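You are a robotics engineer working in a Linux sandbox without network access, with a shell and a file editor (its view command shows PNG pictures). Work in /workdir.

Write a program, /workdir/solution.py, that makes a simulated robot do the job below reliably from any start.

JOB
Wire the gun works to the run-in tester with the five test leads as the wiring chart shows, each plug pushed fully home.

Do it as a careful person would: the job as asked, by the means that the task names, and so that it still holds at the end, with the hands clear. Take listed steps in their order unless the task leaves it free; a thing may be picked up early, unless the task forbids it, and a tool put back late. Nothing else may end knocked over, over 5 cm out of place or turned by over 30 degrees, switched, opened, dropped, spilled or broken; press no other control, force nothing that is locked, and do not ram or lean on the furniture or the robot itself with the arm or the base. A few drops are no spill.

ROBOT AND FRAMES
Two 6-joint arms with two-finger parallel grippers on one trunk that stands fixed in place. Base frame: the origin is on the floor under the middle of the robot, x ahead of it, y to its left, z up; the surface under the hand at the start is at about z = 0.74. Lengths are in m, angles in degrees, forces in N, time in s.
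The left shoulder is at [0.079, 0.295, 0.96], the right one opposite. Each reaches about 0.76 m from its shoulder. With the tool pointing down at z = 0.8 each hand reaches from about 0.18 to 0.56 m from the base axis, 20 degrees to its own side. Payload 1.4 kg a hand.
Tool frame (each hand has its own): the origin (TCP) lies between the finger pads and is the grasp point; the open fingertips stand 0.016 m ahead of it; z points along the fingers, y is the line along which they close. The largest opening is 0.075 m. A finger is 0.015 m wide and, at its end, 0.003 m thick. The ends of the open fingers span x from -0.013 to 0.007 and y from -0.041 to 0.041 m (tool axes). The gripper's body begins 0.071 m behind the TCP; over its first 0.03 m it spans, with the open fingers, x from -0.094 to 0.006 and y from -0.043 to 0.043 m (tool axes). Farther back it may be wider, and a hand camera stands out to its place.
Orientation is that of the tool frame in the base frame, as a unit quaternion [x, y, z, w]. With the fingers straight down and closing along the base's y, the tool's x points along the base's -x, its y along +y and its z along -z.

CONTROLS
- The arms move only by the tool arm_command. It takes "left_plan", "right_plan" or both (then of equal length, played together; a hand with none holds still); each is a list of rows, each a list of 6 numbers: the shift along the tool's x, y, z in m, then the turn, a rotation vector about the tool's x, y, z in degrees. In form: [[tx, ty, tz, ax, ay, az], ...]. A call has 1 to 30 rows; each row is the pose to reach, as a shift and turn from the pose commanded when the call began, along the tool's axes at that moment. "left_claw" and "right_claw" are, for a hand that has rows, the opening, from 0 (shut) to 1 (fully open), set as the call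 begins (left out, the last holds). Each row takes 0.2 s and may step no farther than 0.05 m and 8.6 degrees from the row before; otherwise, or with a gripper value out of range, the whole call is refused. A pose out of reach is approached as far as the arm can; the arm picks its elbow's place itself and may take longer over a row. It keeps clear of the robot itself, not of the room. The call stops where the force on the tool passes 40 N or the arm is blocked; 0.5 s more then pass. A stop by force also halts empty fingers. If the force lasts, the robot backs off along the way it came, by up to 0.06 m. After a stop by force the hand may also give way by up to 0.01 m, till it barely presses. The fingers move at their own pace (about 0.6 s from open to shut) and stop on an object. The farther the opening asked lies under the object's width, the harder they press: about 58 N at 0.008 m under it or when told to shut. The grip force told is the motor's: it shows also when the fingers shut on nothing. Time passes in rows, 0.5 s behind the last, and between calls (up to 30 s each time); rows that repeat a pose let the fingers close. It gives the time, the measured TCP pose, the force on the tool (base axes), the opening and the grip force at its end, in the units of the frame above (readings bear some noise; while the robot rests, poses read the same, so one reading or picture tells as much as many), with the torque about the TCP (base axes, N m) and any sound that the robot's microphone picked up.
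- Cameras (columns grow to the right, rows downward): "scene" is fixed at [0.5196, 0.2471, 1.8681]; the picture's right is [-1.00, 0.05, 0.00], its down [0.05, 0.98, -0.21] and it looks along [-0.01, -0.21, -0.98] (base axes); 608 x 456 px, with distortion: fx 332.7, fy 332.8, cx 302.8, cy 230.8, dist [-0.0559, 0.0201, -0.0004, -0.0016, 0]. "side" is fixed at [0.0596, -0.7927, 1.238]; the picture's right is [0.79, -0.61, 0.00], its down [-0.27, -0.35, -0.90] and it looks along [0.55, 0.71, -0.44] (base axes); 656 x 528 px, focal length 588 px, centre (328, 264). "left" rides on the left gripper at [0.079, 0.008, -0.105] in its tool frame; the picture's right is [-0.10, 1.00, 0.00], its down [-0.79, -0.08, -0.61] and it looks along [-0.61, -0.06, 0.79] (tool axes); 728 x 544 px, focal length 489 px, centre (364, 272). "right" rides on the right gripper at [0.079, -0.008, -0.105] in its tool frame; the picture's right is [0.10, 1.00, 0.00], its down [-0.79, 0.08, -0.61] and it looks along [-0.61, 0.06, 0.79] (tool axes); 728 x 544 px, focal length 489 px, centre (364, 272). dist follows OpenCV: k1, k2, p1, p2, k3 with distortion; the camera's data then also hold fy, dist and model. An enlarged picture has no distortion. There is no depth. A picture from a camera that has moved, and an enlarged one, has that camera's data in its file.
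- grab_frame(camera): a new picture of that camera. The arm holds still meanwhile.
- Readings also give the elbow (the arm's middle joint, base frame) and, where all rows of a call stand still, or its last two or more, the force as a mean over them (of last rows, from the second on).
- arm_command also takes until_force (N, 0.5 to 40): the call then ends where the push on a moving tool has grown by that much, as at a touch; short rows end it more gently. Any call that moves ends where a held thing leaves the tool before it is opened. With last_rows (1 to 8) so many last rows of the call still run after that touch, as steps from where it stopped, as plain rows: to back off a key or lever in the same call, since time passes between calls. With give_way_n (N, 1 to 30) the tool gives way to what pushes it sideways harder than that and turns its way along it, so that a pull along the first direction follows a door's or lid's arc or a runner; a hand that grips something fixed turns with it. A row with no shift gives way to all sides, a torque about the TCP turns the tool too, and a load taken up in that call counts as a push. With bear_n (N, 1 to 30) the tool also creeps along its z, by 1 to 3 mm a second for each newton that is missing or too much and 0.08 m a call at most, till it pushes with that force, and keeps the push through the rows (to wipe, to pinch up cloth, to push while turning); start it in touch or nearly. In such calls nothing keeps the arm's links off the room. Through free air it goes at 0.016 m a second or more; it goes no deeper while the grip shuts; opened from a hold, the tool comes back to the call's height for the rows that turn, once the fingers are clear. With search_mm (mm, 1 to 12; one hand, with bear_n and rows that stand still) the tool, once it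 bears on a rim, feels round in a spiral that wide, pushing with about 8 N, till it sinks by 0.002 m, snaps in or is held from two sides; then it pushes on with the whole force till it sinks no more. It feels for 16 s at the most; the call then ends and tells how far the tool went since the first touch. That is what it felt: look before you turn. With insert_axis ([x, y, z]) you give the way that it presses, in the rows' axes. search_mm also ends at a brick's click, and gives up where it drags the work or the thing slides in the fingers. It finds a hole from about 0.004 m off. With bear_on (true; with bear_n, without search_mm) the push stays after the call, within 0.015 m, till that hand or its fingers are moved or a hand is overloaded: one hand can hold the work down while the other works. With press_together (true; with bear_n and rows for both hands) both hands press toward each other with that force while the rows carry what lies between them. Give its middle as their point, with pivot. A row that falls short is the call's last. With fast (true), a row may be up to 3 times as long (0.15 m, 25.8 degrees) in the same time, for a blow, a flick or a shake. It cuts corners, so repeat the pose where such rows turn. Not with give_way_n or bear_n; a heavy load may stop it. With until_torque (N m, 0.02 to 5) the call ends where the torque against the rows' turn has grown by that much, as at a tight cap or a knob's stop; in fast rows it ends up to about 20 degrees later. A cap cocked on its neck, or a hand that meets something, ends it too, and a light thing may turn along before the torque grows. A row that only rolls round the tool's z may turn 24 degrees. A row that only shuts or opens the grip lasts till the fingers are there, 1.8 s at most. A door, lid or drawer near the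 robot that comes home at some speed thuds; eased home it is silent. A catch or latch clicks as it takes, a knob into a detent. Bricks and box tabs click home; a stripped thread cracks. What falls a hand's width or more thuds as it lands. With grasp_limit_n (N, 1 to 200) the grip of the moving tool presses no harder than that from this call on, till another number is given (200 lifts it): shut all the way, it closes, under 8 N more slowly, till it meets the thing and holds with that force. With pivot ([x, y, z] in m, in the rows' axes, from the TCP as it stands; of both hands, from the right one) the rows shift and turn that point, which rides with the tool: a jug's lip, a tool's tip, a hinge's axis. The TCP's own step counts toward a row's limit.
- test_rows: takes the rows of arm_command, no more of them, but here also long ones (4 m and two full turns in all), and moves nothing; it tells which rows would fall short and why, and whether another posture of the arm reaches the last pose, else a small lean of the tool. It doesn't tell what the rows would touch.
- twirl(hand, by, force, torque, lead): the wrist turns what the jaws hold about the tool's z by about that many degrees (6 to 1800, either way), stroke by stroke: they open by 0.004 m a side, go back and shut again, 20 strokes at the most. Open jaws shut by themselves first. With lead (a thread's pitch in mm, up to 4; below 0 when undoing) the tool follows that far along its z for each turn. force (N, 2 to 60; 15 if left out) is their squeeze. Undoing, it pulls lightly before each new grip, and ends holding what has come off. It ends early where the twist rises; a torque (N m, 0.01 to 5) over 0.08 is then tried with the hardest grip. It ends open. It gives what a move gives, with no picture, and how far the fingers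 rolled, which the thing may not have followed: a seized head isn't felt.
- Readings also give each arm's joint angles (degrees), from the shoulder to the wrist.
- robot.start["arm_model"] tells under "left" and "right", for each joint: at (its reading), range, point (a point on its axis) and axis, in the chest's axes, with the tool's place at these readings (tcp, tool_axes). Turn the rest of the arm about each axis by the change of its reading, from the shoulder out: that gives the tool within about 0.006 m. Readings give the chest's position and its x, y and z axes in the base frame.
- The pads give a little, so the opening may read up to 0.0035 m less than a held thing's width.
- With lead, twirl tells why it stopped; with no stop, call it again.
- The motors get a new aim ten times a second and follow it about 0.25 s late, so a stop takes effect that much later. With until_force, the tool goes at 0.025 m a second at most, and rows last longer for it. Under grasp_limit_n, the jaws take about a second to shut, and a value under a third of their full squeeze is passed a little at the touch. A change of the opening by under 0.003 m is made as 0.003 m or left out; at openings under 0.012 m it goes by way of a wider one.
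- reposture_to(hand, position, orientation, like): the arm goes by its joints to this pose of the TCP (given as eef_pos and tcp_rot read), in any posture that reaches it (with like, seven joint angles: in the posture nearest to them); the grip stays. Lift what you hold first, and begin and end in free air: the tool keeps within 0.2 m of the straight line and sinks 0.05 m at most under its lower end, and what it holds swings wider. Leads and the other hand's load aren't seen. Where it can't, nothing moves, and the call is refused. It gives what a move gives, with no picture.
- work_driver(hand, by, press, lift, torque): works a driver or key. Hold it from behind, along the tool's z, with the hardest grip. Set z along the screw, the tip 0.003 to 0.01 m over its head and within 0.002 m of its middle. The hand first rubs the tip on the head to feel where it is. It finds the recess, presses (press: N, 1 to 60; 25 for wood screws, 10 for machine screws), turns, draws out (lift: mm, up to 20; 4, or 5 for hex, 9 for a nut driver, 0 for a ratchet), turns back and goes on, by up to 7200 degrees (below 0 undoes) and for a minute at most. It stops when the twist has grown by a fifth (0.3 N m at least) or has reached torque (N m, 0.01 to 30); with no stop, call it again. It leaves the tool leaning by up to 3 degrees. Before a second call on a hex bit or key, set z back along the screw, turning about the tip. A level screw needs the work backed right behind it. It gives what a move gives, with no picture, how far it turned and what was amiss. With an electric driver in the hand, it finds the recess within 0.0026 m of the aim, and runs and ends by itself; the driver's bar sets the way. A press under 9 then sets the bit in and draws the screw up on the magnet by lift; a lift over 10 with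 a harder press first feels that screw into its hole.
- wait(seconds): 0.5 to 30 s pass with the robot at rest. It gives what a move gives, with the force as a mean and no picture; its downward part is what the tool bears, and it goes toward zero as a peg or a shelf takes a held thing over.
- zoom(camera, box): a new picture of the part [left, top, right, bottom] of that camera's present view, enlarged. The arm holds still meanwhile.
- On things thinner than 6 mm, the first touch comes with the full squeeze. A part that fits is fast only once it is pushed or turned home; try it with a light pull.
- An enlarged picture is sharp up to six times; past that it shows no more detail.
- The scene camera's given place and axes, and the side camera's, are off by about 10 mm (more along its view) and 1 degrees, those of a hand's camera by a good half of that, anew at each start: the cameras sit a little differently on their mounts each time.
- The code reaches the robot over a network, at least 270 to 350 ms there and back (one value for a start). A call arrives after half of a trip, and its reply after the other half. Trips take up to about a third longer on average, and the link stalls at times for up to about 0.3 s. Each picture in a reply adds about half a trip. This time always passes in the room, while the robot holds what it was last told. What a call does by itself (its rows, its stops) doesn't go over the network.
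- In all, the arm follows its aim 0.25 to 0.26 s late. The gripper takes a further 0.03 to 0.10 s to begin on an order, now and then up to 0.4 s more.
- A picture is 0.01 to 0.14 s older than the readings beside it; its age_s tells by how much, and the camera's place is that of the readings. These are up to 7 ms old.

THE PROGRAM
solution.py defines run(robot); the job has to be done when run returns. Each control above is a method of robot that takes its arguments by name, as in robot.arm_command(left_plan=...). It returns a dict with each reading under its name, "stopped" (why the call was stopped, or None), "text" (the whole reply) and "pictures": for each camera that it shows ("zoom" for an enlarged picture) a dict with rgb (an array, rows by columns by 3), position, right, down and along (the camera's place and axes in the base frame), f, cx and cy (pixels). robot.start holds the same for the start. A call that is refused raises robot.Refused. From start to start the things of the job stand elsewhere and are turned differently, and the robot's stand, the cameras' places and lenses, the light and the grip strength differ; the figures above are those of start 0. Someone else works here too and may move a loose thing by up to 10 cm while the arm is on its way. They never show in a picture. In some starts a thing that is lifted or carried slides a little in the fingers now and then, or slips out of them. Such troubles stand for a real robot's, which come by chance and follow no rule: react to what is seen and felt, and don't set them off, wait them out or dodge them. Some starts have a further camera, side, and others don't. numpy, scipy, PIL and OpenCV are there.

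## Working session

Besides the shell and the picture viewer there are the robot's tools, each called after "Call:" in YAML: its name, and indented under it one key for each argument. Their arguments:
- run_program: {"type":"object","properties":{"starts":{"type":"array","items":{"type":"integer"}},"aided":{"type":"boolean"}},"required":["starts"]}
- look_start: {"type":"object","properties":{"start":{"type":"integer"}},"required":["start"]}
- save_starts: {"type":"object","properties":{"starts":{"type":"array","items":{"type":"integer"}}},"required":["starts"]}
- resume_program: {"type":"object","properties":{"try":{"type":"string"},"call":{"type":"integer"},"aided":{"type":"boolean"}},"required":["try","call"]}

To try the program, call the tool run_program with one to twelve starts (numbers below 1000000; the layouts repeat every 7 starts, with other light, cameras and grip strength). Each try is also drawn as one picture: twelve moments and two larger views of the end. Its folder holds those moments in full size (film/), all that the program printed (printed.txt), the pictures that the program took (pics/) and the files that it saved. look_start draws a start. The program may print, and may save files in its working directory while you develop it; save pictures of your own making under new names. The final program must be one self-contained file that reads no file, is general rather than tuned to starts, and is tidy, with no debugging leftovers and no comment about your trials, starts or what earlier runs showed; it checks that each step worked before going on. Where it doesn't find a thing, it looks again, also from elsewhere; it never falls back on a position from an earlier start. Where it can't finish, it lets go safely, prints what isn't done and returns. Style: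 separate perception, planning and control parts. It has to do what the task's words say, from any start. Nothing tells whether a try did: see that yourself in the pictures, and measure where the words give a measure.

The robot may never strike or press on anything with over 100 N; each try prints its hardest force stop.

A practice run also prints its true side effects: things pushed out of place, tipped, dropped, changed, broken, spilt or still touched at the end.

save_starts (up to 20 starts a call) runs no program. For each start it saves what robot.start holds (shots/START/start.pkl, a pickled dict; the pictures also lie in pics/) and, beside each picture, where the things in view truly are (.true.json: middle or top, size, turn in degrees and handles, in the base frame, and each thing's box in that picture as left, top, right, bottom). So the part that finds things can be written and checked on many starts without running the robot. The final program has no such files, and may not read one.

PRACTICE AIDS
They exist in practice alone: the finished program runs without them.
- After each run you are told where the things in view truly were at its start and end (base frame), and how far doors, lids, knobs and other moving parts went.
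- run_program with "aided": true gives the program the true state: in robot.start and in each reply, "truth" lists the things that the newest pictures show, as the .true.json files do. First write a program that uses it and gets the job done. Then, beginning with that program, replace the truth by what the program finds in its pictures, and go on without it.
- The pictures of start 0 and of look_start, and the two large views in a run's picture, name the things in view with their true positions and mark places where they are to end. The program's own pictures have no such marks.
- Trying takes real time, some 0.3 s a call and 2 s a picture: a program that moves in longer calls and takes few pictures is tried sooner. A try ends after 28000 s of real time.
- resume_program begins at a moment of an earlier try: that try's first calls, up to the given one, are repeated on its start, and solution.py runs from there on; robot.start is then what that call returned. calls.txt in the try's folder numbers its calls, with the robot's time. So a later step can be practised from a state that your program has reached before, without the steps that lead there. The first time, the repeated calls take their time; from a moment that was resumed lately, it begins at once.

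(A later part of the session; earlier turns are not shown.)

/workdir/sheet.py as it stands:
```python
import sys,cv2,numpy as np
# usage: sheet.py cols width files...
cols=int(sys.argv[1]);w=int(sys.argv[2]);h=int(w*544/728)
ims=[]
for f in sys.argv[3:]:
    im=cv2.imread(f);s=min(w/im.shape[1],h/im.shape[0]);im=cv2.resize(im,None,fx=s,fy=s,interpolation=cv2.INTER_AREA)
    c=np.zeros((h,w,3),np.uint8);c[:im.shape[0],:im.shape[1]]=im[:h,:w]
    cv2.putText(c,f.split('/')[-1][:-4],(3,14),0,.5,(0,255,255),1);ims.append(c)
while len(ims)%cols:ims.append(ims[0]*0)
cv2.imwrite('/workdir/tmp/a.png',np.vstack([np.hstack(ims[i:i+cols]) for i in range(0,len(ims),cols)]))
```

```bash
cd /workdir && cat src/c_plugs.py src/h_arm.py
```

```text
# =============================================================================
# Perception: leads and plugs
# A plug's frame: origin in the middle of the body's front face, x along the pin.
# =============================================================================

LEAD_COLOURS = {            # hue, hue tolerance, least saturation
    "brown": (20.0, 8.0, 0.28),
    "blue": (-136.0, 9.0, 0.40),
    "green": (132.0, 16.0, 0.26),
    "red": (1.5, 8.0, 0.38),
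    "yellow": (44.0, 11.0, 0.38),
}
LEAD_LENGTH = 0.53
PLUG_RADIUS = 0.007
PIN_LENGTH = 0.014
BODY_LENGTH = 0.0332
TAIL_END = 0.047
PLUG_MIDDLE = -0.014 * X
OUTLINE_POINTS = 90


def tube(sections, squareness):
    """Vertices of a body along x, from (x, half width) sections."""
    angles = (np.arange(24) + 0.5) * np.pi / 12
    ring = np.c_[0 * angles, np.cos(angles), np.sin(angles)]
    ring /= ((np.abs(ring) ** squareness).sum(1) ** (1 / squareness))[:, None]
    return np.concatenate([x * X + half_width * ring for x, half_width in sections])


PLUG_BODY = tube([(0.0, 0.00613), (-0.0012, 0.00715), (-0.0289, 0.00715), (-BODY_LENGTH, 0.0049)], 3.7)
PLUG_TAIL = tube([(-BODY_LENGTH, 0.0027), (-TAIL_END, 0.0017)], 2.0)


def lead_mask(view, colour):
    """Where the picture has a lead's colour."""
    centre, tolerance, least = LEAD_COLOURS[colour]
    hue, saturation, value = view.hsv.transpose(2, 0, 1)
    return (np.abs(wrap(hue - centre)) < tolerance) & (saturation > least) & (value > 0.11)


def plug_outline(view, plug):
    """Points of the body on its outline in the picture, with the outward normals there."""
    pixels = view.project(PLUG_BODY, plug)
    corners = cv2.convexHull(pixels.astype(np.float32), returnPoints=False).ravel()
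    following = np.roll(corners, -1)
    sides = pixels[following] - pixels[corners]
    ends = np.cumsum(np.linalg.norm(sides, axis=1))
    places = (np.arange(OUTLINE_POINTS) + 0.5) * ends[-1] / OUTLINE_POINTS
    side = np.searchsorted(ends, places)
    left = ((ends[side] - places) / np.linalg.norm(sides[side], axis=1))[:, None]
    points = PLUG_BODY[corners[side]] * left + PLUG_BODY[following[side]] * (1 - left)
    return points, unit(sides[side][:, ::-1] * [1, -1])


def plug_evidence(view, colour):
    """1 where the picture has the lead's colour, 0 where it may be covered, -1 elsewhere."""
    others = np.any([lead_mask(view, other) for other in LEAD_COLOURS if other != colour], axis=0)
    return np.float32(np.where(others | (view.hidden > 0), 0, np.where(lead_mask(view, colour), 1, -1)))


def plug_match(view, evidence, plug):
    """How well a plug at this pose explains the evidence, 1 at best."""
    body, tail = view.project(PLUG_BODY, plug), view.project(PLUG_TAIL, plug)
    margin = 0.0035 * view.scale(plug[:3, 3])
    both = np.r_[body, tail]
    low = np.maximum(np.floor(both.min(0) - margin), 0).astype(int)
    high = np.maximum(np.ceil(both.max(0) + margin), 0).astype(int)
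    patch = evidence[low[1]:high[1], low[0]:high[0]]
    if not patch.size:
        return 0.0
    inside = np.zeros(patch.shape, np.uint8)
    paint_hull(inside, body - low)
    paint_hull(inside, tail - low)
    around = (cv2.distanceTransform(1 - inside, cv2.DIST_L2, 3) < margin) & (inside == 0)
    area = sum(cv2.contourArea(cv2.convexHull(np.float32(part))) for part in (body, tail))
    return (patch[inside > 0].sum() - 0.8 * (patch[around] > 0).sum()) / area


def plug_edges(view, colour, plug, reach):
    """Outline points paired with the edges of the lead's colour found within a reach of them."""
    points, normals = plug_outline(view, plug)
    scale = view.scale(plug[:3, 3])
    steps = np.linspace(-reach, reach, 41) * scale
    pixels = view.project(points, plug)
    profiles = sample(view.tones, pixels[:, None] + steps[:, None] * normals[:, None])
    slopes = np.linalg.norm(np.nan_to_num(np.gradient(profiles, axis=1)), axis=2)
    rise = strongest_rise(np.cumsum(slopes, axis=1) - slopes / 2, steps)
    found = pixels + np.nan_to_num(rise)[:, None] * normals
    sides = found[:, None] + max(0.0005 * scale, 1.8) * np.array([[-1], [1]]) * normals[:, None]
    inside, outside = np.nan_to_num(sample(view.tones, sides)).transpose(1, 0, 2)
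    hue, saturation, _ = cv2.cvtColor(inside[None] ** 2 / 255, cv2.COLOR_RGB2HSV)[0].T
    good = np.isfinite(rise) & (np.linalg.norm(inside - outside, axis=1) > 1.0)
    good &= (np.abs(wrap(hue - LEAD_COLOURS[colour][0])) < LEAD_COLOURS[colour][1] + 6) & (saturation > 0.15)
    good &= sample(np.float32(view.hidden), sides).max(1) < 0.5
    return points[good], found[good], normals[good], max(0.00015 * scale, 0.5)


def fit_plug(views, colour, guess, doubt, reaches=(0.003, 0.0018, 0.001)):
    """The pose that lays the plug's outline on the views, and the share of it that agrees."""
    change = np.zeros(6)
    for reach in reaches:
        plug = guess @ small_pose(change)
        edges = [plug_edges(view, colour, plug, reach) for view in views]

        def misses(values):
            moved = guess @ small_pose(values)
            return np.concatenate([((view.project(points, moved) - found) * normals).sum(1) / error
                                   for view, (points, found, normals, error) in zip(views, edges)])

        if sum(len(points) for points, *_ in edges) < 8:
            return guess, 0.0
        change = robust_fit(misses, change, np.array(doubt), 1.5)
    return guess @ small_pose(change), (np.abs(misses(change)) < 2.0).sum() / (OUTLINE_POINTS * len(views))


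def plug_gap(view, colour, socket):
    """How far a plug stands out from a socket; None where the view shows no plug there."""
    evidence, fits = plug_evidence(view, colour), []
    for roll in range(-45, 45, 15):
        plugs = [rolled(socket @ pose(-gap * X), roll) for gap in np.arange(0, 0.012, 0.002)]
        rough = max(plugs, key=lambda plug: plug_match(view, evidence, plug))
        fits.append(fit_plug([view], colour, rough, (0.003, 0.0003, 0.0003, 0.2, 0.02, 0.02)))
    plug, share = max(fits, key=lambda fit: fit[1])
    note("gap", 0, round(share, 2), round(plug_match(view, evidence, plug), 2), pose_error(inverse(socket) @ plug, np.eye(4)))
    return -(inverse(socket) @ plug)[0, 3] if share > 0.3 and plug_match(view, evidence, plug) > 0.2 else None


def find_plugs(view, colour, places, pitches=(0,)):
    """The plugs of one lead that lie on a level grid of places in this view, as (match, pose)."""
    evidence = plug_evidence(view, colour)
    top_view = np.nan_to_num(sample(np.maximum(evidence, 0), view.project(places)))
    top_view *= np.linalg.norm(places - view.camera[:3, 3], axis=-1) < 0.55
    blobs = cv2.GaussianBlur(top_view, (0, 0), 2.5) - cv2.GaussianBlur(top_view, (0, 0), 9)
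    peaks = np.argwhere((blobs == ndimage.maximum_filter(blobs, 11)) & (blobs > 0.28))
    plugs = []
    for (row, column), pitch in product(sorted(peaks, key=lambda peak: -blobs[tuple(peak)])[:5], pitches):
        def lying(yaw, slide):
            return pitched(pose(places[row, column], yawed(yaw)) @ pose(slide * X - PLUG_MIDDLE), pitch)

        def match(plug):
            return plug_match(view, evidence, plug)

        axis = max(range(0, 360, 12), key=lambda yaw: match(lying(yaw, 0.0)))
        for yaw in (axis, axis + 180):
            rough = max((lying(yaw, slide) for slide in np.arange(-0.009 - 0.0005 * pitch, 0.01, 0.003)), key=match)
            plug, _ = fit_plug([view], colour, rough, (0.005, 0.005, 0.0001, 0.002, 0.002, 0.2))
            plugs.append((match(plug), plug))
    return plugs


def distinct_plugs(plugs, least_match):
    """The best match at each place, best first."""
    distinct = []
    for match, plug in sorted(plugs, key=lambda fit: -fit[0]):
        middle = apply(plug, PLUG_MIDDLE)
        if match > least_match and all(np.linalg.norm(middle - apply(other, PLUG_MIDDLE)) > 0.014
                                       for _, other in distinct):
            distinct.append((match, plug))
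    return distinct


def lead_stretch(points, near, height):
    """Where points of a lead form a single strand near a place, a pose that grips take it by."""
    nearest = points[np.argmin(np.linalg.norm(points - near, axis=1))]
    strand = points[np.linalg.norm(points - nearest, axis=1) < 0.018]
    if len(strand) < 12 or np.linalg.norm(nearest - near) > 0.02:
        return None
    spreads, axes = np.linalg.eigh(np.cov(strand.T))
    if spreads[0] > 0.0022 ** 2 or spreads[1] < 0.008 ** 2:
        return None
    return pose([*strand.mean(0), height + PLUG_RADIUS - 0.002], yawed(yaw_of(axes[:, 1]))) @ pose(-PLUG_MIDDLE)

# =============================================================================
# Control: one arm
# =============================================================================

TRAVEL_HEIGHT = 0.86
HELD_BACK = 0.018           # a hand this far from its command has met something
FREE_LAG = 0.007            # what friction and sag leave between them in free air
NEAR_ENOUGH = 0.009
TOUCH_FORCE = 10.0
TWIST = 8.0


class Setback(Exception):
    """A step that went wrong; a new look and a new plan may mend it."""


class Arm:
    """One arm: its readings, corrected by its model, and straight moves to true poses."""

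    def __init__(self, robot, hand):
        start = robot.start
        chest = pose(start["chest position"],
                     Rotation.from_matrix(np.array(start["chest axes"]).T).as_matrix())
        self.robot, self.hand = robot, hand
        self.side = 1 if hand == "left" else -1
        self.kinematics = Kinematics(start["arm_model"][hand], chest)
        self.joints, self.swing = self.kinematics.home, 0.0
        self.note(start)
        self.commanded = self.read
        camera = reported_camera(start["pictures"][hand])
        self.model = HandModel(self.kinematics, inverse(self.read) @ camera)
        self.frame = start["pictures"][hand]
        self.balance = np.ones(3)
        self.sounds = ""

    def note(self, reply):
        def reading(name):
            return np.array(reply[f"{self.hand}_{name}"], float)

        joints = reading("joint angles")[self.kinematics.used]
        self.swing = float(np.clip(self.swing + (joints[0] - self.joints[0]) / 0.25, -1, 1))
        self.joints = joints
        self.read = pose(reading("eef_pos"), Rotation.from_quat(reading("tcp_rot")).as_matrix())
        self.gap = float(reading("finger_gap"))
        self.force = reading("wrist_force")

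    @property
    def pose(self):
        """Where the tool truly is."""
        return self.model.correction(self.joints, self.swing) @ self.read

    @property
    def parked(self):
        """The pose in which the arm is out of the other one's way."""
        return pose([0.27, self.side * 0.46, 0.95], tool_rotation(0))

    @property
    def lag(self):
        return np.linalg.norm(self.commanded[:3, 3] - self.read[:3, 3])

    def play(self, commands, opening=None, **options):
        """Commands these poses one after another; False where the robot stopped on the way."""
        if opening is not None:
            options[f"{self.hand}_claw"] = float(np.clip(opening / FULL_OPENING, 0, 1))
        while commands:
            steps = [inverse(self.commanded) @ command for command in commands[:30]]
            rows = [[*step[:3, 3], *np.degrees(turn_vector(step[:3, :3]))] for step in steps]
            rows = np.array(list(takewhile(lambda row: np.linalg.norm(row[3:]) < 160, rows))).tolist()
            reply = self.robot.arm_command(**{f"{self.hand}_plan": rows}, **options)
            self.note(reply)
            self.sounds += "".join(line for line in reply["text"].splitlines() if line.startswith("heard"))
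            self.commanded, commands = commands[len(rows) - 1], commands[len(rows):]
            fell_short = "out of reach" in reply["text"] and self.lag > FREE_LAG
            failed = reply["stopped"] or fell_short and (commands or self.lag > HELD_BACK)
            if failed or fell_short:
                self.commanded = self.read
            if failed:
                return False
        return True

    def path(self, targets, speed):
        """Commands that go through true poses, straight if the joints allow; None out of reach."""
        kinematics, commands = self.kinematics, [self.commanded]
        joints = kinematics.solve(self.commanded, self.joints)
        joints = self.joints if joints is None else joints
        least_room = min(0.0, kinematics.room(joints) - 3.0)
        for target in targets:
            end = kinematics.solve(target)
            if end is not None:
                target = inverse(self.model.correction(end)) @ target
                end = kinematics.solve(target, end)
            if kinematics.room(end) < least_room:
                return None
            leg = line(commands[-1], target, speed)
            if not kinematics.follows(leg, joints, least_room):
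                leg = kinematics.sweep(joints, end)
                if min(frame[2, 3] for frame in leg) < min(commands[-1][2, 3], target[2, 3]) - 0.012:
                    return None
            commands, joints = commands + leg, end
        return commands[1:] + commands[-1:]

    def move(self, *targets, speed=0.22, opening=None, **options):
        commands = self.path(targets, speed)
        if commands is None:
            raise Setback(f"the {self.hand} hand cannot reach its goal")
        if not self.play(commands, opening, **options):
            raise Setback(f"the {self.hand} hand was stopped on its way")
        self.give_way()
        if self.lag > FREE_LAG:         # a stop leaves the robot's own command a little off this one
            self.commanded = self.read

    def give_way(self):
        """Takes the strain off a hand that is held back; tells whether it was."""
        if self.lag < HELD_BACK:
            return False
        self.play(line(self.commanded, self.read, 0.15) + [self.read])
        if self.lag > FREE_LAG:
            self.commanded = self.read
        return True

    def raised(self, frame):
        """The pose over a frame at the travel height, tilted if that is what it takes to get there."""
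        over = shifted(frame, max(TRAVEL_HEIGHT - frame[2, 3], 0.0) * Z)
        options = [pose(over[:3, 3], tool_rotation(*(tool_angles(over[:3, :3]) + tilt * Y)))
                   for tilt in (0, -10, 10, -20, 20)]
        return next((option for option in options if self.kinematics.reaches(option, 2.0)),
                    self.kinematics.swung_up(frame, TRAVEL_HEIGHT))

    def travel(self, target, opening=None):
        """Goes up, over and down to a pose, by way of an easy posture if need be."""
        start = [self.raised(self.pose)] if self.pose[2, 3] < TRAVEL_HEIGHT - 0.005 else []
        end = [self.raised(target), target] if target[2, 3] < TRAVEL_HEIGHT - 0.005 else [target]
        middle = ((start or [self.pose])[0][:3, 3] + end[0][:3, 3]) / 2
        easy = pose(middle, tool_rotation(self.kinematics.bearing(middle)))
        routes = [start + detour + end for detour in ([], [easy], [self.parked])]
        self.move(*next((route for route in routes if self.path(route, 0.22)), routes[0]), opening=opening)

    def steer(self, target, share=1.0):
        """Turns the joints by just what lies between the tool and a true pose nearby."""
        tool = self.kinematics.chain(self.joints)[0]
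        joints = self.kinematics.solve(tool @ inverse(self.pose) @ target, self.joints)
        if joints is None or not self.shift_aim([share * (joints - self.joints)], 3.0) or self.give_way():
            raise Setback(f"the {self.hand} hand is held back")

    def press(self, point, axis, force, advance=0.0):
        """Pushes a point of the tool along an axis, twisting to and fro against binding, and eases off.

        The joints are springs, so each is aimed ahead by just what the force will bend it.
        """
        jacobian = self.kinematics.jacobian(self.joints, point)
        bend = np.degrees(jacobian[:3].T @ axis * force / JOINT_STIFFNESS)
        twist = np.linalg.solve(jacobian, np.r_[0, 0, 0, TWIST * axis])
        ahead = np.degrees(np.linalg.solve(jacobian, np.r_[advance * axis, 0, 0, 0]))
        self.shift_aim([ahead + bend + way * twist for way in (1, -1, 1, -1)] + [ahead], 6.0)

    def shift_aim(self, steps, pace):
        """Aims the joints at each of these steps from their present aim, at a pace in degrees a row."""
        def tool(joints):
            return self.kinematics.chain(joints)[0]

        aim = self.kinematics.solve(tool(self.joints) @ inverse(self.read) @ self.commanded, self.joints)
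        if aim is None:
            raise Setback(f"the {self.hand} arm is at the end of its reach")
        base, commands = self.commanded @ inverse(tool(aim)), []
        lowest, highest = (self.kinematics.limits + [2.0, -2.0]).T
        aims = [aim] + [np.clip(aim + step, np.minimum(lowest, aim), np.maximum(highest, aim)) for step in steps]
        for start, end in zip(aims, aims[1:]):
            change = pose_error(tool(end), tool(start))
            rows = max(int(max(np.degrees(np.linalg.norm(change[3:])), 200 * np.linalg.norm(change[:3])) / pace) + 1, 2)
            commands += [base @ tool(joints) for joints in np.linspace(start, end, rows + 1)[1:]]
        return self.play(commands + commands[-1:])

    def settle(self, target, tolerance=0.001, rounds=3):
        """Works off what friction and sag leave between the tool and a target, or touches down close to it."""
        def miss():
            return np.linalg.norm(target[:3, 3] - self.pose[:3, 3])

        try:
            for number in range(rounds):
                if miss() > tolerance and self.force[2] < TOUCH_FORCE:
                    self.steer(target, 0.8 if number else 1.0)
        except Setback:
            if miss() > NEAR_ENOUGH:
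                raise

    def set_fingers(self, opening):
        return self.play([self.commanded] * 2, opening)

    def withdraw(self):
        """Lets go of whatever is held and rises clear of the bench."""
        self.set_fingers(max(self.gap, GRASP_OPENING))
        self.move(self.raised(self.pose))

    def shoot(self, point=None, width=180):
        """A picture, or an enlarged one of so many pixels round a point."""
        if point is None:
            return Shot(self, self.robot.grab_frame(camera=self.hand)["pictures"][self.hand])
        whole = np.array(self.frame["rgb"].shape[1::-1])
        size = whole * width / whole[0]
        middle = View(self.frame, self.pose @ self.model.mount, 1.0).project(point)
        corner = np.clip(middle - size / 2, 0, whole - size)
        reply = self.robot.zoom(camera=self.hand, box=[int(edge) for edge in (*corner, *(corner + size))])
        return Shot(self, reply["pictures"]["zoom"])

    def view(self, shot):
        return View(shot.picture, self.model.camera(shot), self.balance)

    def look(self, point=None, width=180):
        """A view in which the hand itself is hidden."""
        view = self.view(self.shoot(point, width))
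        for part in gripper_parts(self.gap)[:-1]:
            view.hide(part, self.pose)
        view.hidden = cv2.dilate(view.hidden, np.ones((3, 3)), iterations=round(view.focal / 400))
        return view

    def viewpoint(self, point, rotation, distance, row=140.0):
        """The tool pose that has a point at this distance and row, midway across the picture."""
        sight = self.model.mount[:3, :3] @ unit(np.array([0.0, row - self.frame["cy"], self.frame["f"]]))
        return pose(point - rotation @ (self.model.mount[:3, 3] + distance * sight), rotation)
```

```bash
cd /workdir && cat src/g_plan.py; ls runs/044_start166/pics | tr '\n' ' '; cat tmp/dev_stub.py
```

```text
# =============================================================================
# Planning
# A plug goes into its socket held from behind. One that lies the wrong way for
# that is first taken from its pin's end and dragged round.
# =============================================================================

GRASP_OPENING = 0.028
HOVER = 0.055
HARDEST_PUSH = 25.0
HAND_POINTS = np.concatenate(gripper_parts(GRASP_OPENING))
DRAG_RISE = 0.025
DRAG_RUN_IN = 0.14
TRAIL = 0.12                # the way over which a dragged lead swings in behind its plug
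CROWDED = 0.03              # the share of the fingers' room that other leads may take up
PINCH_SKEWS = (0, -22, 22)  # how far from square to a lead the fingers may shut on it
LONGEST_PULL = 0.36
UNDER_SOCKET = 0.09
OUTER_CORNER = np.array([0.30, 0.53])
LEAD_REACH = 0.40           # how far from a seated end the other one may be taken
HOIST = np.array([0.64, 0.49, 0.56])        # over the bench, from where a whole lead hangs free


class Grip:
    """A way to hold a lying plug; `tool` is the tool's pose in the plug's frame."""

    def __init__(self, reverse, tilt):
        self.reverse, self.tilt = reverse, tilt
        sine, cosine = np.sin(np.radians(tilt)), np.cos(np.radians(tilt))
        behind = 0.015 + (-0.008 if reverse else 0.022) * sine
        above = 0.015 * cosine + 0.006 * sine - PLUG_RADIUS + 0.002
        self.swing = 115.0 - 0.58 * tilt        # how far the hand can face away from its arm's bearing
        self.tool = pose([-behind, 0, above], tool_rotation(180 * reverse, tilt))

    def on(self, plug):
        """The tool's pose at a lying plug. For plugging in, it follows a tail that the lead holds up."""
        pitch = pitch_of(plug[:, 0])
        return pitched(level(plug), pitch if self is PLUGGING_GRIP and pitch > 6 else 0) @ self.tool


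PLUGGING_GRIP = Grip(False, 33)
DRAGGING_GRIPS = [Grip(reverse, tilt) for tilt in (3, 12, 22, -8, 33) for reverse in (True, False)]


def can_take(bench, arm, plug, grip, margin=0.008):
    """Whether the hand can come down on a plug without touching the fixtures."""
    tools = [shifted(grip.on(plug), rise * Z) for rise in (0.0, HOVER / 2, HOVER)]
    return (all(arm.kinematics.reaches(tool, 600 * margin) for tool in tools[::2])
            and bench.clearance(np.concatenate([apply(tool, HAND_POINTS) for tool in tools])).min() > margin)


def plugging_pose(arm, socket, tool=PLUGGING_GRIP.tool):
    """The plug's pose in a socket, rolled as suits the arm best, and the joints' room there."""
    def room(plug):
        joints = arm.kinematics.solve(plug @ tool)
        if joints is None:
            return -90.0
        jacobian = arm.kinematics.jacobian(joints, inverse(tool)[:3, 3])
        aim = joints + np.degrees(jacobian[:3].T @ plug[:3, 0] * HARDEST_PUSH / JOINT_STIFFNESS)
        return min(arm.kinematics.room(joints), arm.kinematics.room(aim) + 5.0)

    rolls = sorted(range(-40, 41, 5), key=abs)
    plugs = [rolled(socket, roll) for roll in rolls]
    rooms = [room(plug) for plug in plugs]
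    best = int(np.argmax(np.minimum(rooms, 18.0) - 0.1 * np.abs(rolls)))
    return plugs[best], rooms[best]


def able_arms(arms, socket):
    """The arms that can push a plug into a socket, the one with more room first."""
    rooms = {arm: plugging_pose(arm, socket)[1] for arm in arms}
    return [arm for arm in sorted(arms, key=rooms.get, reverse=True) if rooms[arm] > 4.0]


def urgent_plugs(bench, plugs, socket):
    """Of two plugs, one that must not be left lying while the other goes into the socket.

    It would be out of reach under that one, or its lead would swing out over the bench's edge.
    """
    def distance(plug):
        return np.linalg.norm(apply(plug, PLUG_MIDDLE)[:2] - socket[:2, 3])

    def room(plug):
        ends = np.array([apply(frame, -TAIL_END * X) for frame in (plug, socket)])
        bend = np.sqrt(max((LEAD_LENGTH / 2 - TAIL_END) ** 2 - (np.ptp(ends[:, 1]) / 2) ** 2, 0.0))
        return ends[:, 0].mean() - bend - bench.front_edge()

    if len(plugs) < 2:
        return []
    nearest, tightest = min(plugs, key=distance), min(plugs, key=room)
    return [nearest] if distance(nearest) < UNDER_SOCKET else [tightest] if room(tightest) < 0.0 else []


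def plan_plugging(bench, colour, plugs, takers):
    """An arm and a plug that it can take from behind as it lies, or None."""
    for plug in sorted(plugs, key=lambda plug: bench.crowding(colour, plug)):
        for arm in takers:
            if bench.crowding(colour, plug) < CROWDED and all(
                    can_take(bench, arm, plug @ pose(rotation=yawed(off)), PLUGGING_GRIP, 0.006) for off in (-4, 4)):
                return arm, plug
    return None


def trailing(heading, way):
    """The heading that a plug has once it has been dragged along a straight way."""
    off = np.radians(wrap(heading - yaw_of(way.T)))
    left = 2 * np.arctan(np.tan(off / 2) * np.exp(-np.linalg.norm(way, axis=-1) / TRAIL))
    return heading + np.degrees(left - off)


def drag_poses(arm, grip, plug, corners):
    """The held plug's poses along a path, turned after its lead as far as the wrist allows.

    The last pose is turned on toward the arm's bearing, as the plug will spring back a little.
    """
    place, heading = plug[:2, 3], yaw_of(plug[:, 0])
    facing = 180 * grip.reverse
    heading = facing + arm.kinematics.bearing(place) + wrap(heading - facing - arm.kinematics.bearing(place))
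    poses = []
    for number, corner in enumerate(corners, 1):
        count = int(np.linalg.norm(corner - place) / 0.07) + 1
        way = (corner - place) / count
        for steps_left in reversed(range(count)):
            place, heading = place + way, trailing(heading, way)
            bearing = arm.kinematics.bearing(place)
            if number == len(corners) and not steps_left:
                heading += np.clip(wrap(bearing - heading), -25, 25)
            held = np.clip(heading, facing + bearing - grip.swing, facing + bearing + grip.swing)
            poses.append(pose([*place, plug[2, 3] + DRAG_RISE], yawed(held)))
    return poses


def rate_drags(bench, colour, plug, goal, within, taker):
    """Two-legged paths that leave a plug where that arm can take it from behind, best first."""
    x, y, angle = (values.ravel() for values in np.meshgrid(
        np.arange(0.27, 0.56, 0.02), np.arange(-0.56, 0.57, 0.02), np.radians(np.arange(0, 360, 15))))
    ends = np.c_[x, y]
    turns = ends - DRAG_RUN_IN * np.c_[np.cos(angle), np.sin(angle)]
    headings = trailing(trailing(yaw_of(plug[:, 0]), turns - plug[:2, 3]), ends - turns)
    margin = PLUGGING_GRIP.swing - np.abs(wrap(headings - taker.kinematics.bearing(ends)))
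    axes = np.c_[np.cos(np.radians(headings)), np.sin(np.radians(headings))]
    to_leads, to_edge = bench.room_to_leads(), bench.room_to_edge()
    room = np.min([bench.at(to_leads, ends + along * axes) for along in (0.01, -0.015, -0.04)], axis=0)
    good = (margin > 15) & (bench.at(to_edge, ends) > 0.06) & (bench.at(to_edge, turns) > 0.02)
    good &= (room > 0.012) & (np.linalg.norm(ends - taker.kinematics.points[0, :2], axis=1) < 0.52)
    to_goal = np.linalg.norm(ends - goal[:2], axis=1)
    good &= to_goal < within
    to_fixtures = bench.clearance(bench.places(0.035))
    for along, aside in product((0.03, -0.03, -0.09, -0.14), (-0.047, 0.047)):
        good &= bench.at(to_fixtures, ends + along * axes + aside * axes[:, ::-1] * [-1, 1]) > 0.015
    for anchor in bench.anchors(colour):
        good &= np.linalg.norm(np.stack([ends, turns]) - anchor, axis=-1).max(0) < LEAD_REACH
    crossed = bench.at(to_leads, np.linspace(plug[:2, 3], ends, 20)[3:]) < 0.015
    cost = (np.linalg.norm(turns - plug[:2, 3], axis=1) + 0.7 * to_goal
            - 0.005 * np.minimum(margin, 45) - 5.0 * np.minimum(room, 0.045) + 0.4 * crossed.mean(0)
            + 0.001 * np.abs(wrap(headings - np.degrees(angle))))
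    for _, twin in bench.loose_plugs(colour):       # a lead drawn across its other plug sweeps that along
        apart = twin[:2, 3] - plug[:2, 3]
        cost += 0.12 * (np.linalg.norm(apart) < 0.1) * ((ends - plug[:2, 3]) @ apart > 0)
    return [(cost[i], turns[i], ends[i], headings[i]) for i in np.flatnonzero(good)[np.argsort(cost[good])]]


def possible_holds(bench, arms, plug):
    return [(arm, grip) for arm in arms
            for grip in [grip for grip in DRAGGING_GRIPS if can_take(bench, arm, plug, grip)][:2]]


def can_carry(bench, arm, grip, poses):
    """Whether the hand can take what it holds through these poses and lay it down at the last."""
    points = np.concatenate([apply(held @ grip.tool, HAND_POINTS) for held in poses])
    return (bench.clearance(points).min() > 0.012
            and can_take(bench, arm, shifted(poses[-1], -DRAG_RISE * Z), grip, 0.005)
            and all(arm.kinematics.reaches(held @ grip.tool, 3.0) for held in poses))


def drag_along(bench, holds, plug, corners):
    """The drag along these corners as (arm, plug, grip, poses), if one of the holds can make it."""
    for arm, grip in holds:
        poses = drag_poses(arm, grip, plug, corners)
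        if can_carry(bench, arm, grip, poses):
            return arm, plug, grip, poses
    return None


def slide_along(bench, holds, stretch, end):
    """The same for a straight drag on which the hand does not turn."""
    way = np.r_[end - stretch[:2, 3], 0.0]
    poses = [shifted(stretch, share * way + DRAG_RISE * Z) for share in (0.25, 0.5, 0.75, 1.0)]
    return next(((arm, stretch, grip, poses) for arm, grip in holds if can_carry(bench, arm, grip, poses)), None)


def plan_drag(bench, colour, plugs, arms, takers, goal, within=np.inf):
    """The best drag that leaves one of the plugs near a goal and ready for one of the takers, or None."""
    plans = []
    for plug in plugs:
        holds = possible_holds(bench, arms, plug)
        for taker in takers if holds else []:
            for cost, corner, end, heading in rate_drags(bench, colour, plug, goal, within, taker)[:300]:
                serves = all(can_take(bench, taker, pose([*end, plug[2, 3]], yawed(heading + off)),
                                      PLUGGING_GRIP) for off in (-8, 8))
                plan = drag_along(bench, holds, plug, (corner, end)) if serves else None
                if plan is not None:
                    plans.append((cost + 2.0 * bench.crowding(colour, plug), plan))
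                    break
    return min(plans, key=lambda rated: rated[0])[1] if plans else None


def rate_pulls(bench, colour, plug, stretch, beyond):
    """Places to draw a stretch of lead to, so that the plug at its end comes into the open; best first."""
    x, y = np.meshgrid(np.arange(0.26, 0.56, 0.02), np.arange(-0.56, 0.57, 0.02))
    ends, start, to_edge = np.c_[x.ravel(), y.ravel()], stretch[:2, 3], bench.room_to_edge()
    stuck = start if plug is None else plug[:2, 3]
    drawn = np.linalg.norm(ends - stuck, axis=1) - (0.0 if plug is None else beyond)
    good = (drawn > 0.04) & (bench.at(to_edge, ends) > 0.04) & (np.linalg.norm(ends - start, axis=1) < LONGEST_PULL)
    for anchor in bench.anchors(colour):
        good &= np.linalg.norm(ends - anchor, axis=1) < LEAD_REACH + 0.04 - beyond
    for _, loose in bench.loose_plugs(colour):
        length = 0.0 if plug is None else beyond if loose is plug else LEAD_LENGTH - beyond
        place = loose[:2, 3]
        if np.linalg.norm(place - start) > length - 0.06:       # a straight lead can shove its plug off the bench
            shoved = place + np.maximum((ends - start) @ unit(place - start), 0.0)[:, None] * unit(place - start)
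            good &= bench.at(to_edge, shoved) >= min(bench.at(to_edge, place), 0.04)
    if not bench.anchors(colour):           # and one that is loose at both ends slides along as a whole
        slid = PLACES[bench.lead(colour)][::5] + (ends - start)[:, None]
        good &= (bench.at(to_edge, slid) < 0.01).mean(1) < 0.03
    landing = np.c_[ends + beyond * unit(stuck - ends), np.full(len(ends), stretch[2, 3])]
    worth = (np.minimum(drawn, 0.1) + np.minimum(bench.clearance(landing), 0.1)
             + 2.0 * np.minimum(bench.at(bench.room_to_leads(colour), landing), 0.04)
             - 0.1 * np.linalg.norm(ends - start, axis=1))
    return ends[good][np.argsort(-worth[good])]


def plan_pull(bench, colour, plug, stretches, arms):
    """A drag by the lead itself, which draws an awkward or hidden plug into the open; or None."""
    for (straight, beyond), skew in product(stretches[:40], PINCH_SKEWS):
        stretch = straight @ pose(PLUG_MIDDLE, yawed(skew)) @ pose(-PLUG_MIDDLE)
        holds = possible_holds(bench, arms, stretch)
        for end in rate_pulls(bench, colour, plug, stretch, beyond)[:60] if holds else []:
            turning = drag_along(bench, holds, stretch, [end]) if bench.anchors(colour) else None
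            if plan := turning or slide_along(bench, holds, stretch, end):
                return plan
    return None


def stuck_plugs(bench, colour, plugs, arms):
    """The plugs that lie too close to a fixture or to other leads to be taken."""
    return [plug for plug in plugs if bench.crowding(colour, plug) > CROWDED or not possible_holds(bench, arms, plug)]


def plan_drawing_out(bench, colour, plugs, arms):
    """A drag to the outer corner of the bench, which draws a lead away from the fixtures; or None."""
    plugs = sorted(plugs, key=lambda plug: -abs(plug[1, 3]))
    for plug in plugs:
        corner = OUTER_CORNER * [1, np.sign(plugs[0][1, 3])]
        if np.linalg.norm(plug[:2, 3] - corner) > 0.16:
            if plan := plan_drag(bench, colour, [plug], arms, arms, corner, 0.1):
                return plan
    return None


def resting_places(bench, colour, kind):
    """Places to lay a plug that is taken out, best first: free ones, far out to the side where its lead lies."""
    socket, anchors = bench.socket(colour, kind)[:2, 3], bench.anchors(colour, kind)
    if anchors:
        side = 1 if socket[1] > anchors[0][1] else -1
        spots = [(x, side * y, 70 * side) for x, y in product(np.arange(0.26, 0.41, 0.02), np.arange(-0.1, 0.54, 0.02))
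                 if np.linalg.norm([x, side * y] - anchors[0]) < LEAD_REACH]
    else:
        side = 1 if np.r_[PLACES[bench.lead(colour)], [socket]][:, 1].mean() > socket[1] else -1
        spots = [(x, way * y, 100 * way) for way, x, y in product((1, -1), (0.47, 0.44, 0.41), (0.48, 0.51, 0.54))]
    places = [pose([x, y, bench.height + PLUG_RADIUS], yawed(heading)) for x, y, heading in spots]
    to_leads = bench.room_to_leads()
    return sorted(places, key=lambda place: -side * place[1, 3]
                  - 20 * min(bench.at(to_leads, apply(place, PLUG_MIDDLE)), 0.035))


def plan_unplugging(bench, colour, kind, arms):
    """An arm to pull a plug out, and the plug's way from there to a resting place; or None.

    A lead whose other end is loose is hoisted on the way, which draws that end up from wherever it is.
    """
    socket = bench.socket(colour, kind)
    homes = {arm: plugging_pose(arm, socket)[0] for arm in able_arms(arms, socket)}
    for place, (arm, home) in product(resting_places(bench, colour, kind), homes.items()):
        poses = [shifted(home @ pose(-0.07 * X), 0.06 * Z), shifted(place, 0.09 * Z), shifted(place, DRAG_RISE * Z)]
        if not bench.anchors(colour, kind):
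            side = np.sign(place[1, 3])
            poses.insert(1, pitched(pose(HOIST * [1, side, 1] + bench.height * Z, yawed(side * 20)), -55))
        if can_carry(bench, arm, PLUGGING_GRIP, poses):
            return arm, poses
    return None


def first_end(bench, colour):
    """The panel to plug into next: while both are open, the one nearer to the lead."""
    middle = PLACES[bench.lead(colour)].mean(0) if bench.lead(colour).any() else np.zeros(2)
    return min(bench.open_ends(colour), key=lambda kind: np.linalg.norm(bench.socket(colour, kind)[:2, 3] - middle))


def choose_lead(bench, colours):
    """Of these leads, the one whose plugs lie nearest the way of all the others."""
    front = np.mean([panel[:3, 3] for panel in bench.panels.values()], axis=0) - 0.3 * X

    def rank(colour):
        plugs = [plug for _, plug in bench.loose_plugs(colour)]
        missing = len(bench.open_ends(colour)) - len(plugs)
        return missing + sum(np.linalg.norm(plug[:3, 3] - front) + bench.crowding(colour, plug)
                             for plug in plugs) / max(len(plugs), 1)

    return min(colours, key=rank)
000_left.json 000_left.png 000_right.json 000_right.png 000_scene.json 000_scene.png 000_side.json 000_side.png 003_right.json 003_right.png 008_left.json 008_left.png 010_left.json 010_left.png 012_left.json 012_left.png 015_left.json 015_left.png 018_left.json 018_left.png 020_left.json 020_left.png 023_left.json 023_left.png 025_left.json 025_left.png 028_left.json 028_left.png 030_left.json 030_left.png 033_left.json 033_left.png 035_left.json 035_left.png 038_left.json 038_left.png 042_right.json 042_right.png 044_right.json 044_right.png 047_right.json 047_right.png 049_right.json 049_right.png 052_right.json 052_right.png 054_right.json 054_right.png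 057_right.json 057_right.png 059_right.json 059_right.png 062_right.json 062_right.png 064_right.json 064_right.png 067_right.json 067_right.png 069_right.json 069_right.png 074_right.json 074_right.png 076_right.json 076_right.png 079_right.json 079_right.png 081_right.json 081_right.png 084_right.json 084_right.png 086_right.json 086_right.png 089_right.json 089_right.png 091_right.json 091_right.png 093_right.json 093_right.png 096_right.json 096_right.png 098_right.json 098_right.png 100_right.json 100_right.png 105_left.json 105_left.png 107_left.json 107_left.png 109_left.json 109_left.png 111_left.json 111_left.png 114_left.json 114_left.png 116_left.json 116_left.png 120_right.json 120_right.png 122_right.json 122_right.png 124_right.json 124_right.png 126_right.json 126_right.png 129_right.json 129_right.png 131_right.json 131_right.png import sys;sys.path.insert(0,"/workdir")
from dev import *
def run(robot): full(robot)
```

```bash
cd /workdir && P=runs/044_start166/pics; python3 sheet.py 4 400 $P/105_left.png $P/107_left.png $P/109_left.png $P/111_left.png $P/114_left.png $P/116_left.png $P/120_right.png $P/122_right.png $P/124_right.png $P/126_right.png $P/129_right.png $P/131_right.png; cat dev.py; ls *.py *.sh; head -c 1500 runs/044_start166/calls.txt; cat $P/105_left.json
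```

```text
"""Development harness: logs calls, stores shots, saves and restores state."""
import pickle,os,time,re,traceback
import core
from core import *
np.set_printoptions(precision=4,suppress=True,linewidth=200)
MM=np.array([1e3,1e3,1e3,57.3,57.3,57.3])
_log=None
def log(*a):
    global _log
    if _log is None:_log=open('log.txt','w')
    print(*a,file=_log,flush=True)
def load(f): return pickle.load(open(f,'rb'))
class Rec:
    def __init__(s,r,start=None):
        s.r=r;s.start=start or r.start;s.Refused=r.Refused;s.n=0;s.last=r.start;s.pics=0;s.truth=None
    def __getattr__(s,name):
        def call(**kw):
            s.n+=1;rep=getattr(s.r,name)(**kw)
            if 'time_s' in rep and 'left_eef_pos' in rep: s.last=rep
            if rep.get('truth'): s.truth=rep['truth']
            return rep
        return call
_play=Arm.play
def play(s,commands,opening=None,**o):
    ok=_play(s,commands,opening,**o);r=s.robot.last;P=s.pose;e=pose_error(s.read,commands[-1])*MM
    log(f"  c{s.robot.n} t={r['time_s']} {s.hand[0]} n={len(commands)} {P[:3,3]} {tool_angles(P[:3,:3]).round(1)} e={e.round(1)} F={s.force} gap={s.gap} g={r[s.hand+'_grip_force']} {o or ''}"+('' if ok else ' || '+str(r['stopped']))+''.join(' || '+l for l in r['text'].split('\n') if re.search('sound|click|thud|heard|went since|short',l)))
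    return ok
Arm.play=play
_shoot=Arm.shoot
def shoot(s,*a):
    shot=_shoot(s,*a);k=s.robot.pics;s.robot.pics+=1
    pickle.dump(dict(shot=shot,camera=s.model.camera(shot),tool=s.pose,mount=s.model.mount,balance=s.balance,truth=getattr(s.robot,'truth',None)),open(f'p{k:03d}.pkl','wb'))
    cv2.imwrite(f'p{k:03d}.jpg',shot.picture['rgb'][:,:,::-1]);log(f'  c{s.robot.n} picture {k}')
    return shot
Arm.shoot=shoot
def fixed(rec,cam,point=None,w=200):
    if point is None: p=rec.grab_frame(camera=cam)['pictures'][cam]
    else:
        p=rec.start['pictures'][cam];u,v=View(p,reported_camera(p),1).project(point);H,W=p['rgb'].shape[:2];h=w*H/W
        u=np.clip(u,w/2,W-w/2);v=np.clip(v,h/2,H-h/2);p=rec.zoom(camera=cam,box=[int(u-w/2),int(v-h/2),int(u+w/2),int(v+h/2)])['pictures']['zoom']
    k=rec.pics;rec.pics+=1;cv2.imwrite(f'p{k:03d}.jpg',p['rgb'][:,:,::-1]);log(f'  c{rec.n} picture {k} {cam}')
def save(name,rec,arms,**more):
    st={h:{k:v for k,v in vars(a).items() if k!='robot'} for h,a in arms.items()}
    pickle.dump((rec.n,rec.start,st,more),open(name+'.state','wb'));log(f'STATE {name} at call {rec.n}')
def restore(robot,f):
    n,start,st,more=load(f);rec=Rec(robot,start);rec.n=n;arms={}
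    for h in HANDS:
        a=arms[h]=Arm.__new__(Arm);a.sounds='';a.frame=start['pictures'][h];vars(a).update(st[h]);a.robot=rec
    return rec,arms,more
def vload(f):
    d=load(f);return View(d['shot'].picture,d['camera'],d['balance']),d
WIRING={c:{'tester':t,'gun works':g} for c,t,g in (('brown',0,1),('blue',1,0),('green',2,3),('red',3,4),('yellow',4,2))}
PAL=np.array([(0,0,0),(150,150,150),(230,230,230),(30,70,130),(255,60,0),(0,170,0),(0,0,255),(0,220,255)],np.uint8)
def draw_bench(b,f,plugs=True,paths=()):
    im=PAL[b.cells+3].copy();im[b.top==0]//=3;im=cv2.resize(im,None,fx=1.5,fy=1.5,interpolation=cv2.INTER_NEAREST)
    px=lambda p:tuple(np.int32((np.asarray(p)[:2]-PLACES[0,0])/CELL*1.5)[::-1].tolist())
    for (n,c),L in list(b.found.items()):
        if n==0:
            for s,P in list(b.loose_plugs(c)) if plugs else []: cv2.arrowedLine(im,px(apply(P,[-.03,0,0])),px(apply(P,[.03,0,0])),(255,0,255),1,cv2.LINE_AA)
    for path in paths:
        for a,c in zip(path,path[1:]): cv2.arrowedLine(im,px(a),px(c),(255,255,0),1,cv2.LINE_AA,0,.08)
    cv2.imwrite(f,im[::-1,::-1][60:460,40:-40])
class FakeRobot:
    def __init__(s): s.start={};s.Refused=Exception
def offline(run,name='scan',pics=None):
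    import glob
    rec,arms,m=restore(FakeRobot(),f'{run}/{name}.state');b=Bench(m['panels'],WIRING)
    for f in sorted(glob.glob(f'{run}/p*.pkl'))[-10:] if pics is None else [f'{run}/p{k:03d}.pkl' for k in pics]:
        v,d=vload(f)
        for part in gripper_parts(d['shot'].gap)[:-1]: v.hide(part,d['tool'])
        v.hidden=cv2.dilate(v.hidden,np.ones((3,3)));b.absorb(v)
    b.outline_top()
    return arms,b
def fmt(w):
    return (np.asarray(w)*MM).round(1) if isinstance(w,np.ndarray) and w.shape==(6,) else w
core.note=lambda *w:log('    >',*map(fmt,w))
core.print=lambda *w:(log('PRINT',*w),print(*w))
def hook(name):
    f=getattr(Job,name)
    def g(s,colour,arm,plug,*a):
        rec=arm.robot;tag=f's{rec.n}'
        save(tag,rec,s.arms,panels=s.bench.panels,seated=s.bench.seated,top=s.bench.top,floor=s.bench.floor,active=s.active and s.active.hand)
        log('STEP',name,colour,arm.hand,plug[:2,3],round(yaw_of(plug[:,0])),*((a[0].reverse,a[0].tilt,'->',a[1][-1][:2,3],[round(yaw_of(P[:,0])) for P in a[1]]) if name!='plug_in' else a),'t',rec.last['time_s'])
        draw_bench(s.bench,f'map{rec.n:04d}{name[:4]}.png',True,[[plug[:3,3]]+[P[:3,3] for P in a[1]]] if name!='plug_in' else ())
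        if rec.n>rec.limit: raise KeyboardInterrupt
        return f(s,colour,arm,plug,*a)
    setattr(Job,name,g)
hook('plug_in');hook('drag');hook('pull')
def main(robot,state=None,limit=5000):
    try:
        if state:
            rec,arms,m=restore(robot,state);b=Bench(m['panels'],WIRING);b.seated=m.get('seated',set());b.top=m.get('top',b.top);b.floor=m.get('floor',b.floor)
        else:
            rec=Rec(robot);arms={h:Arm(rec,h) for h in HANDS};m={};P,L=survey(arms);W=read_chart(arms,P,L);log('WIRING OK' if W==WIRING else f'WIRING WRONG {W}');b=Bench(P,W);save('survey',rec,arms,panels=b.panels)
        rec.limit=limit;job=Job(arms,b);job.active=arms.get(m.get('active'));undone=job.wire()
        if job.active: park(job.active)
        log('END',undone)
    except BaseException: log(traceback.format_exc())
def full(robot,limit=1900):
    rec=Rec(robot);rec.limit=limit;rc=core.read_chart;wire=Job.wire
    def chart(arms,P,L):
        W=rc(arms,P,L);log('WIRING OK' if W==WIRING else f'WIRING WRONG {W}');save('survey',rec,arms,panels=P);return W
    def w(s):
        u=wire(s);log('END',u);return u
    core.read_chart=chart;Job.wire=w
    try: core.run(rec)
    except BaseException: log(traceback.format_exc())
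ba0.py
ba1.py
ba2.py
ba3.py
build.sh
cl.sh
core.py
dev.py
ex.py
final.sh
hold.py
ins.py
lg.sh
lib.py
maps.py
pan.py
pl.sh
seg.sh
sheet.py
solution.py
st.sh
sub.py
t1.py
t2.py
t3.py
t4.py
t5.py
t6.py
t_cal.py
t_pan.py
t_plug.py
t_tip.py
1 2.7 s arm_command
2 4.8 s arm_command
3 5.1 s grab_frame
4 8.7 s arm_command
5 11.7 s arm_command
6 12.0 s grab_frame
7 14.1 s arm_command
8 14.5 s grab_frame
9 16.4 s arm_command
10 16.8 s grab_frame
11 20.0 s arm_command
12 20.3 s grab_frame
13 22.8 s arm_command
14 23.1 s grab_frame
15 25.9 s arm_command
16 26.2 s grab_frame
17 29.8 s arm_command
18 30.1 s grab_frame
19 33.3 s arm_command
20 33.6 s grab_frame
21 35.8 s arm_command
22 36.1 s grab_frame
23 38.8 s arm_command
24 39.1 s grab_frame
25 41.5 s arm_command
26 41.8 s grab_frame
27 44.4 s arm_command
28 44.7 s grab_frame
29 47.3 s arm_command
30 47.6 s grab_frame
31 51.8 s arm_command
32 58.1 s arm_command
33 58.5 s grab_frame
34 60.4 s arm_command
35 60.7 s grab_frame
36 64.0 s arm_command
37 64.3 s grab_frame
38 66.7 s arm_command
39 67.0 s grab_frame
40 69.8 s arm_command
41 70.2 s grab_frame
42 73.8 s arm_command
43 74.1 s grab_frame
44 77.2 s arm_command
45 77.5 s grab_frame
46 79.7 s arm_command
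47 80.0 s grab_frame
48 82.7 s arm_command
49 83.0 s grab_frame
50 85.6 s arm_command
51 85.9 s grab_frame
52 88.5 s arm_command
53 88.8 s grab_frame
54 91.4 s arm_command
55 91.7 s grab_frame
56 95.7 s arm_command
57 101.2 s arm_command
58 101.5 s grab_frame
59 103.5 s arm_command
60 103.8 s grab_frame
61 107.0 s arm_command
62 107.3 s grab_frame
63 109.7 s arm_command
64 110.1 s grab_frame
65 112.9 s arm_command
66 113.2 s grab_frame
67 116.8 s arm_command
68 117.1 s grab_frame
69 120.0 s arm_command
70 120.4 s gra{"position": [0.2589, 0.0616, 1.0033], "right": [0.1439, 0.9896, 0.0091], "down": [-0.1791, 0.0169, 0.9837], "along": [0.9732, -0.1432, 0.1797], "f": 488.9, "cx": 364.0, "cy": 272.0, "age_s": 0.11}
```

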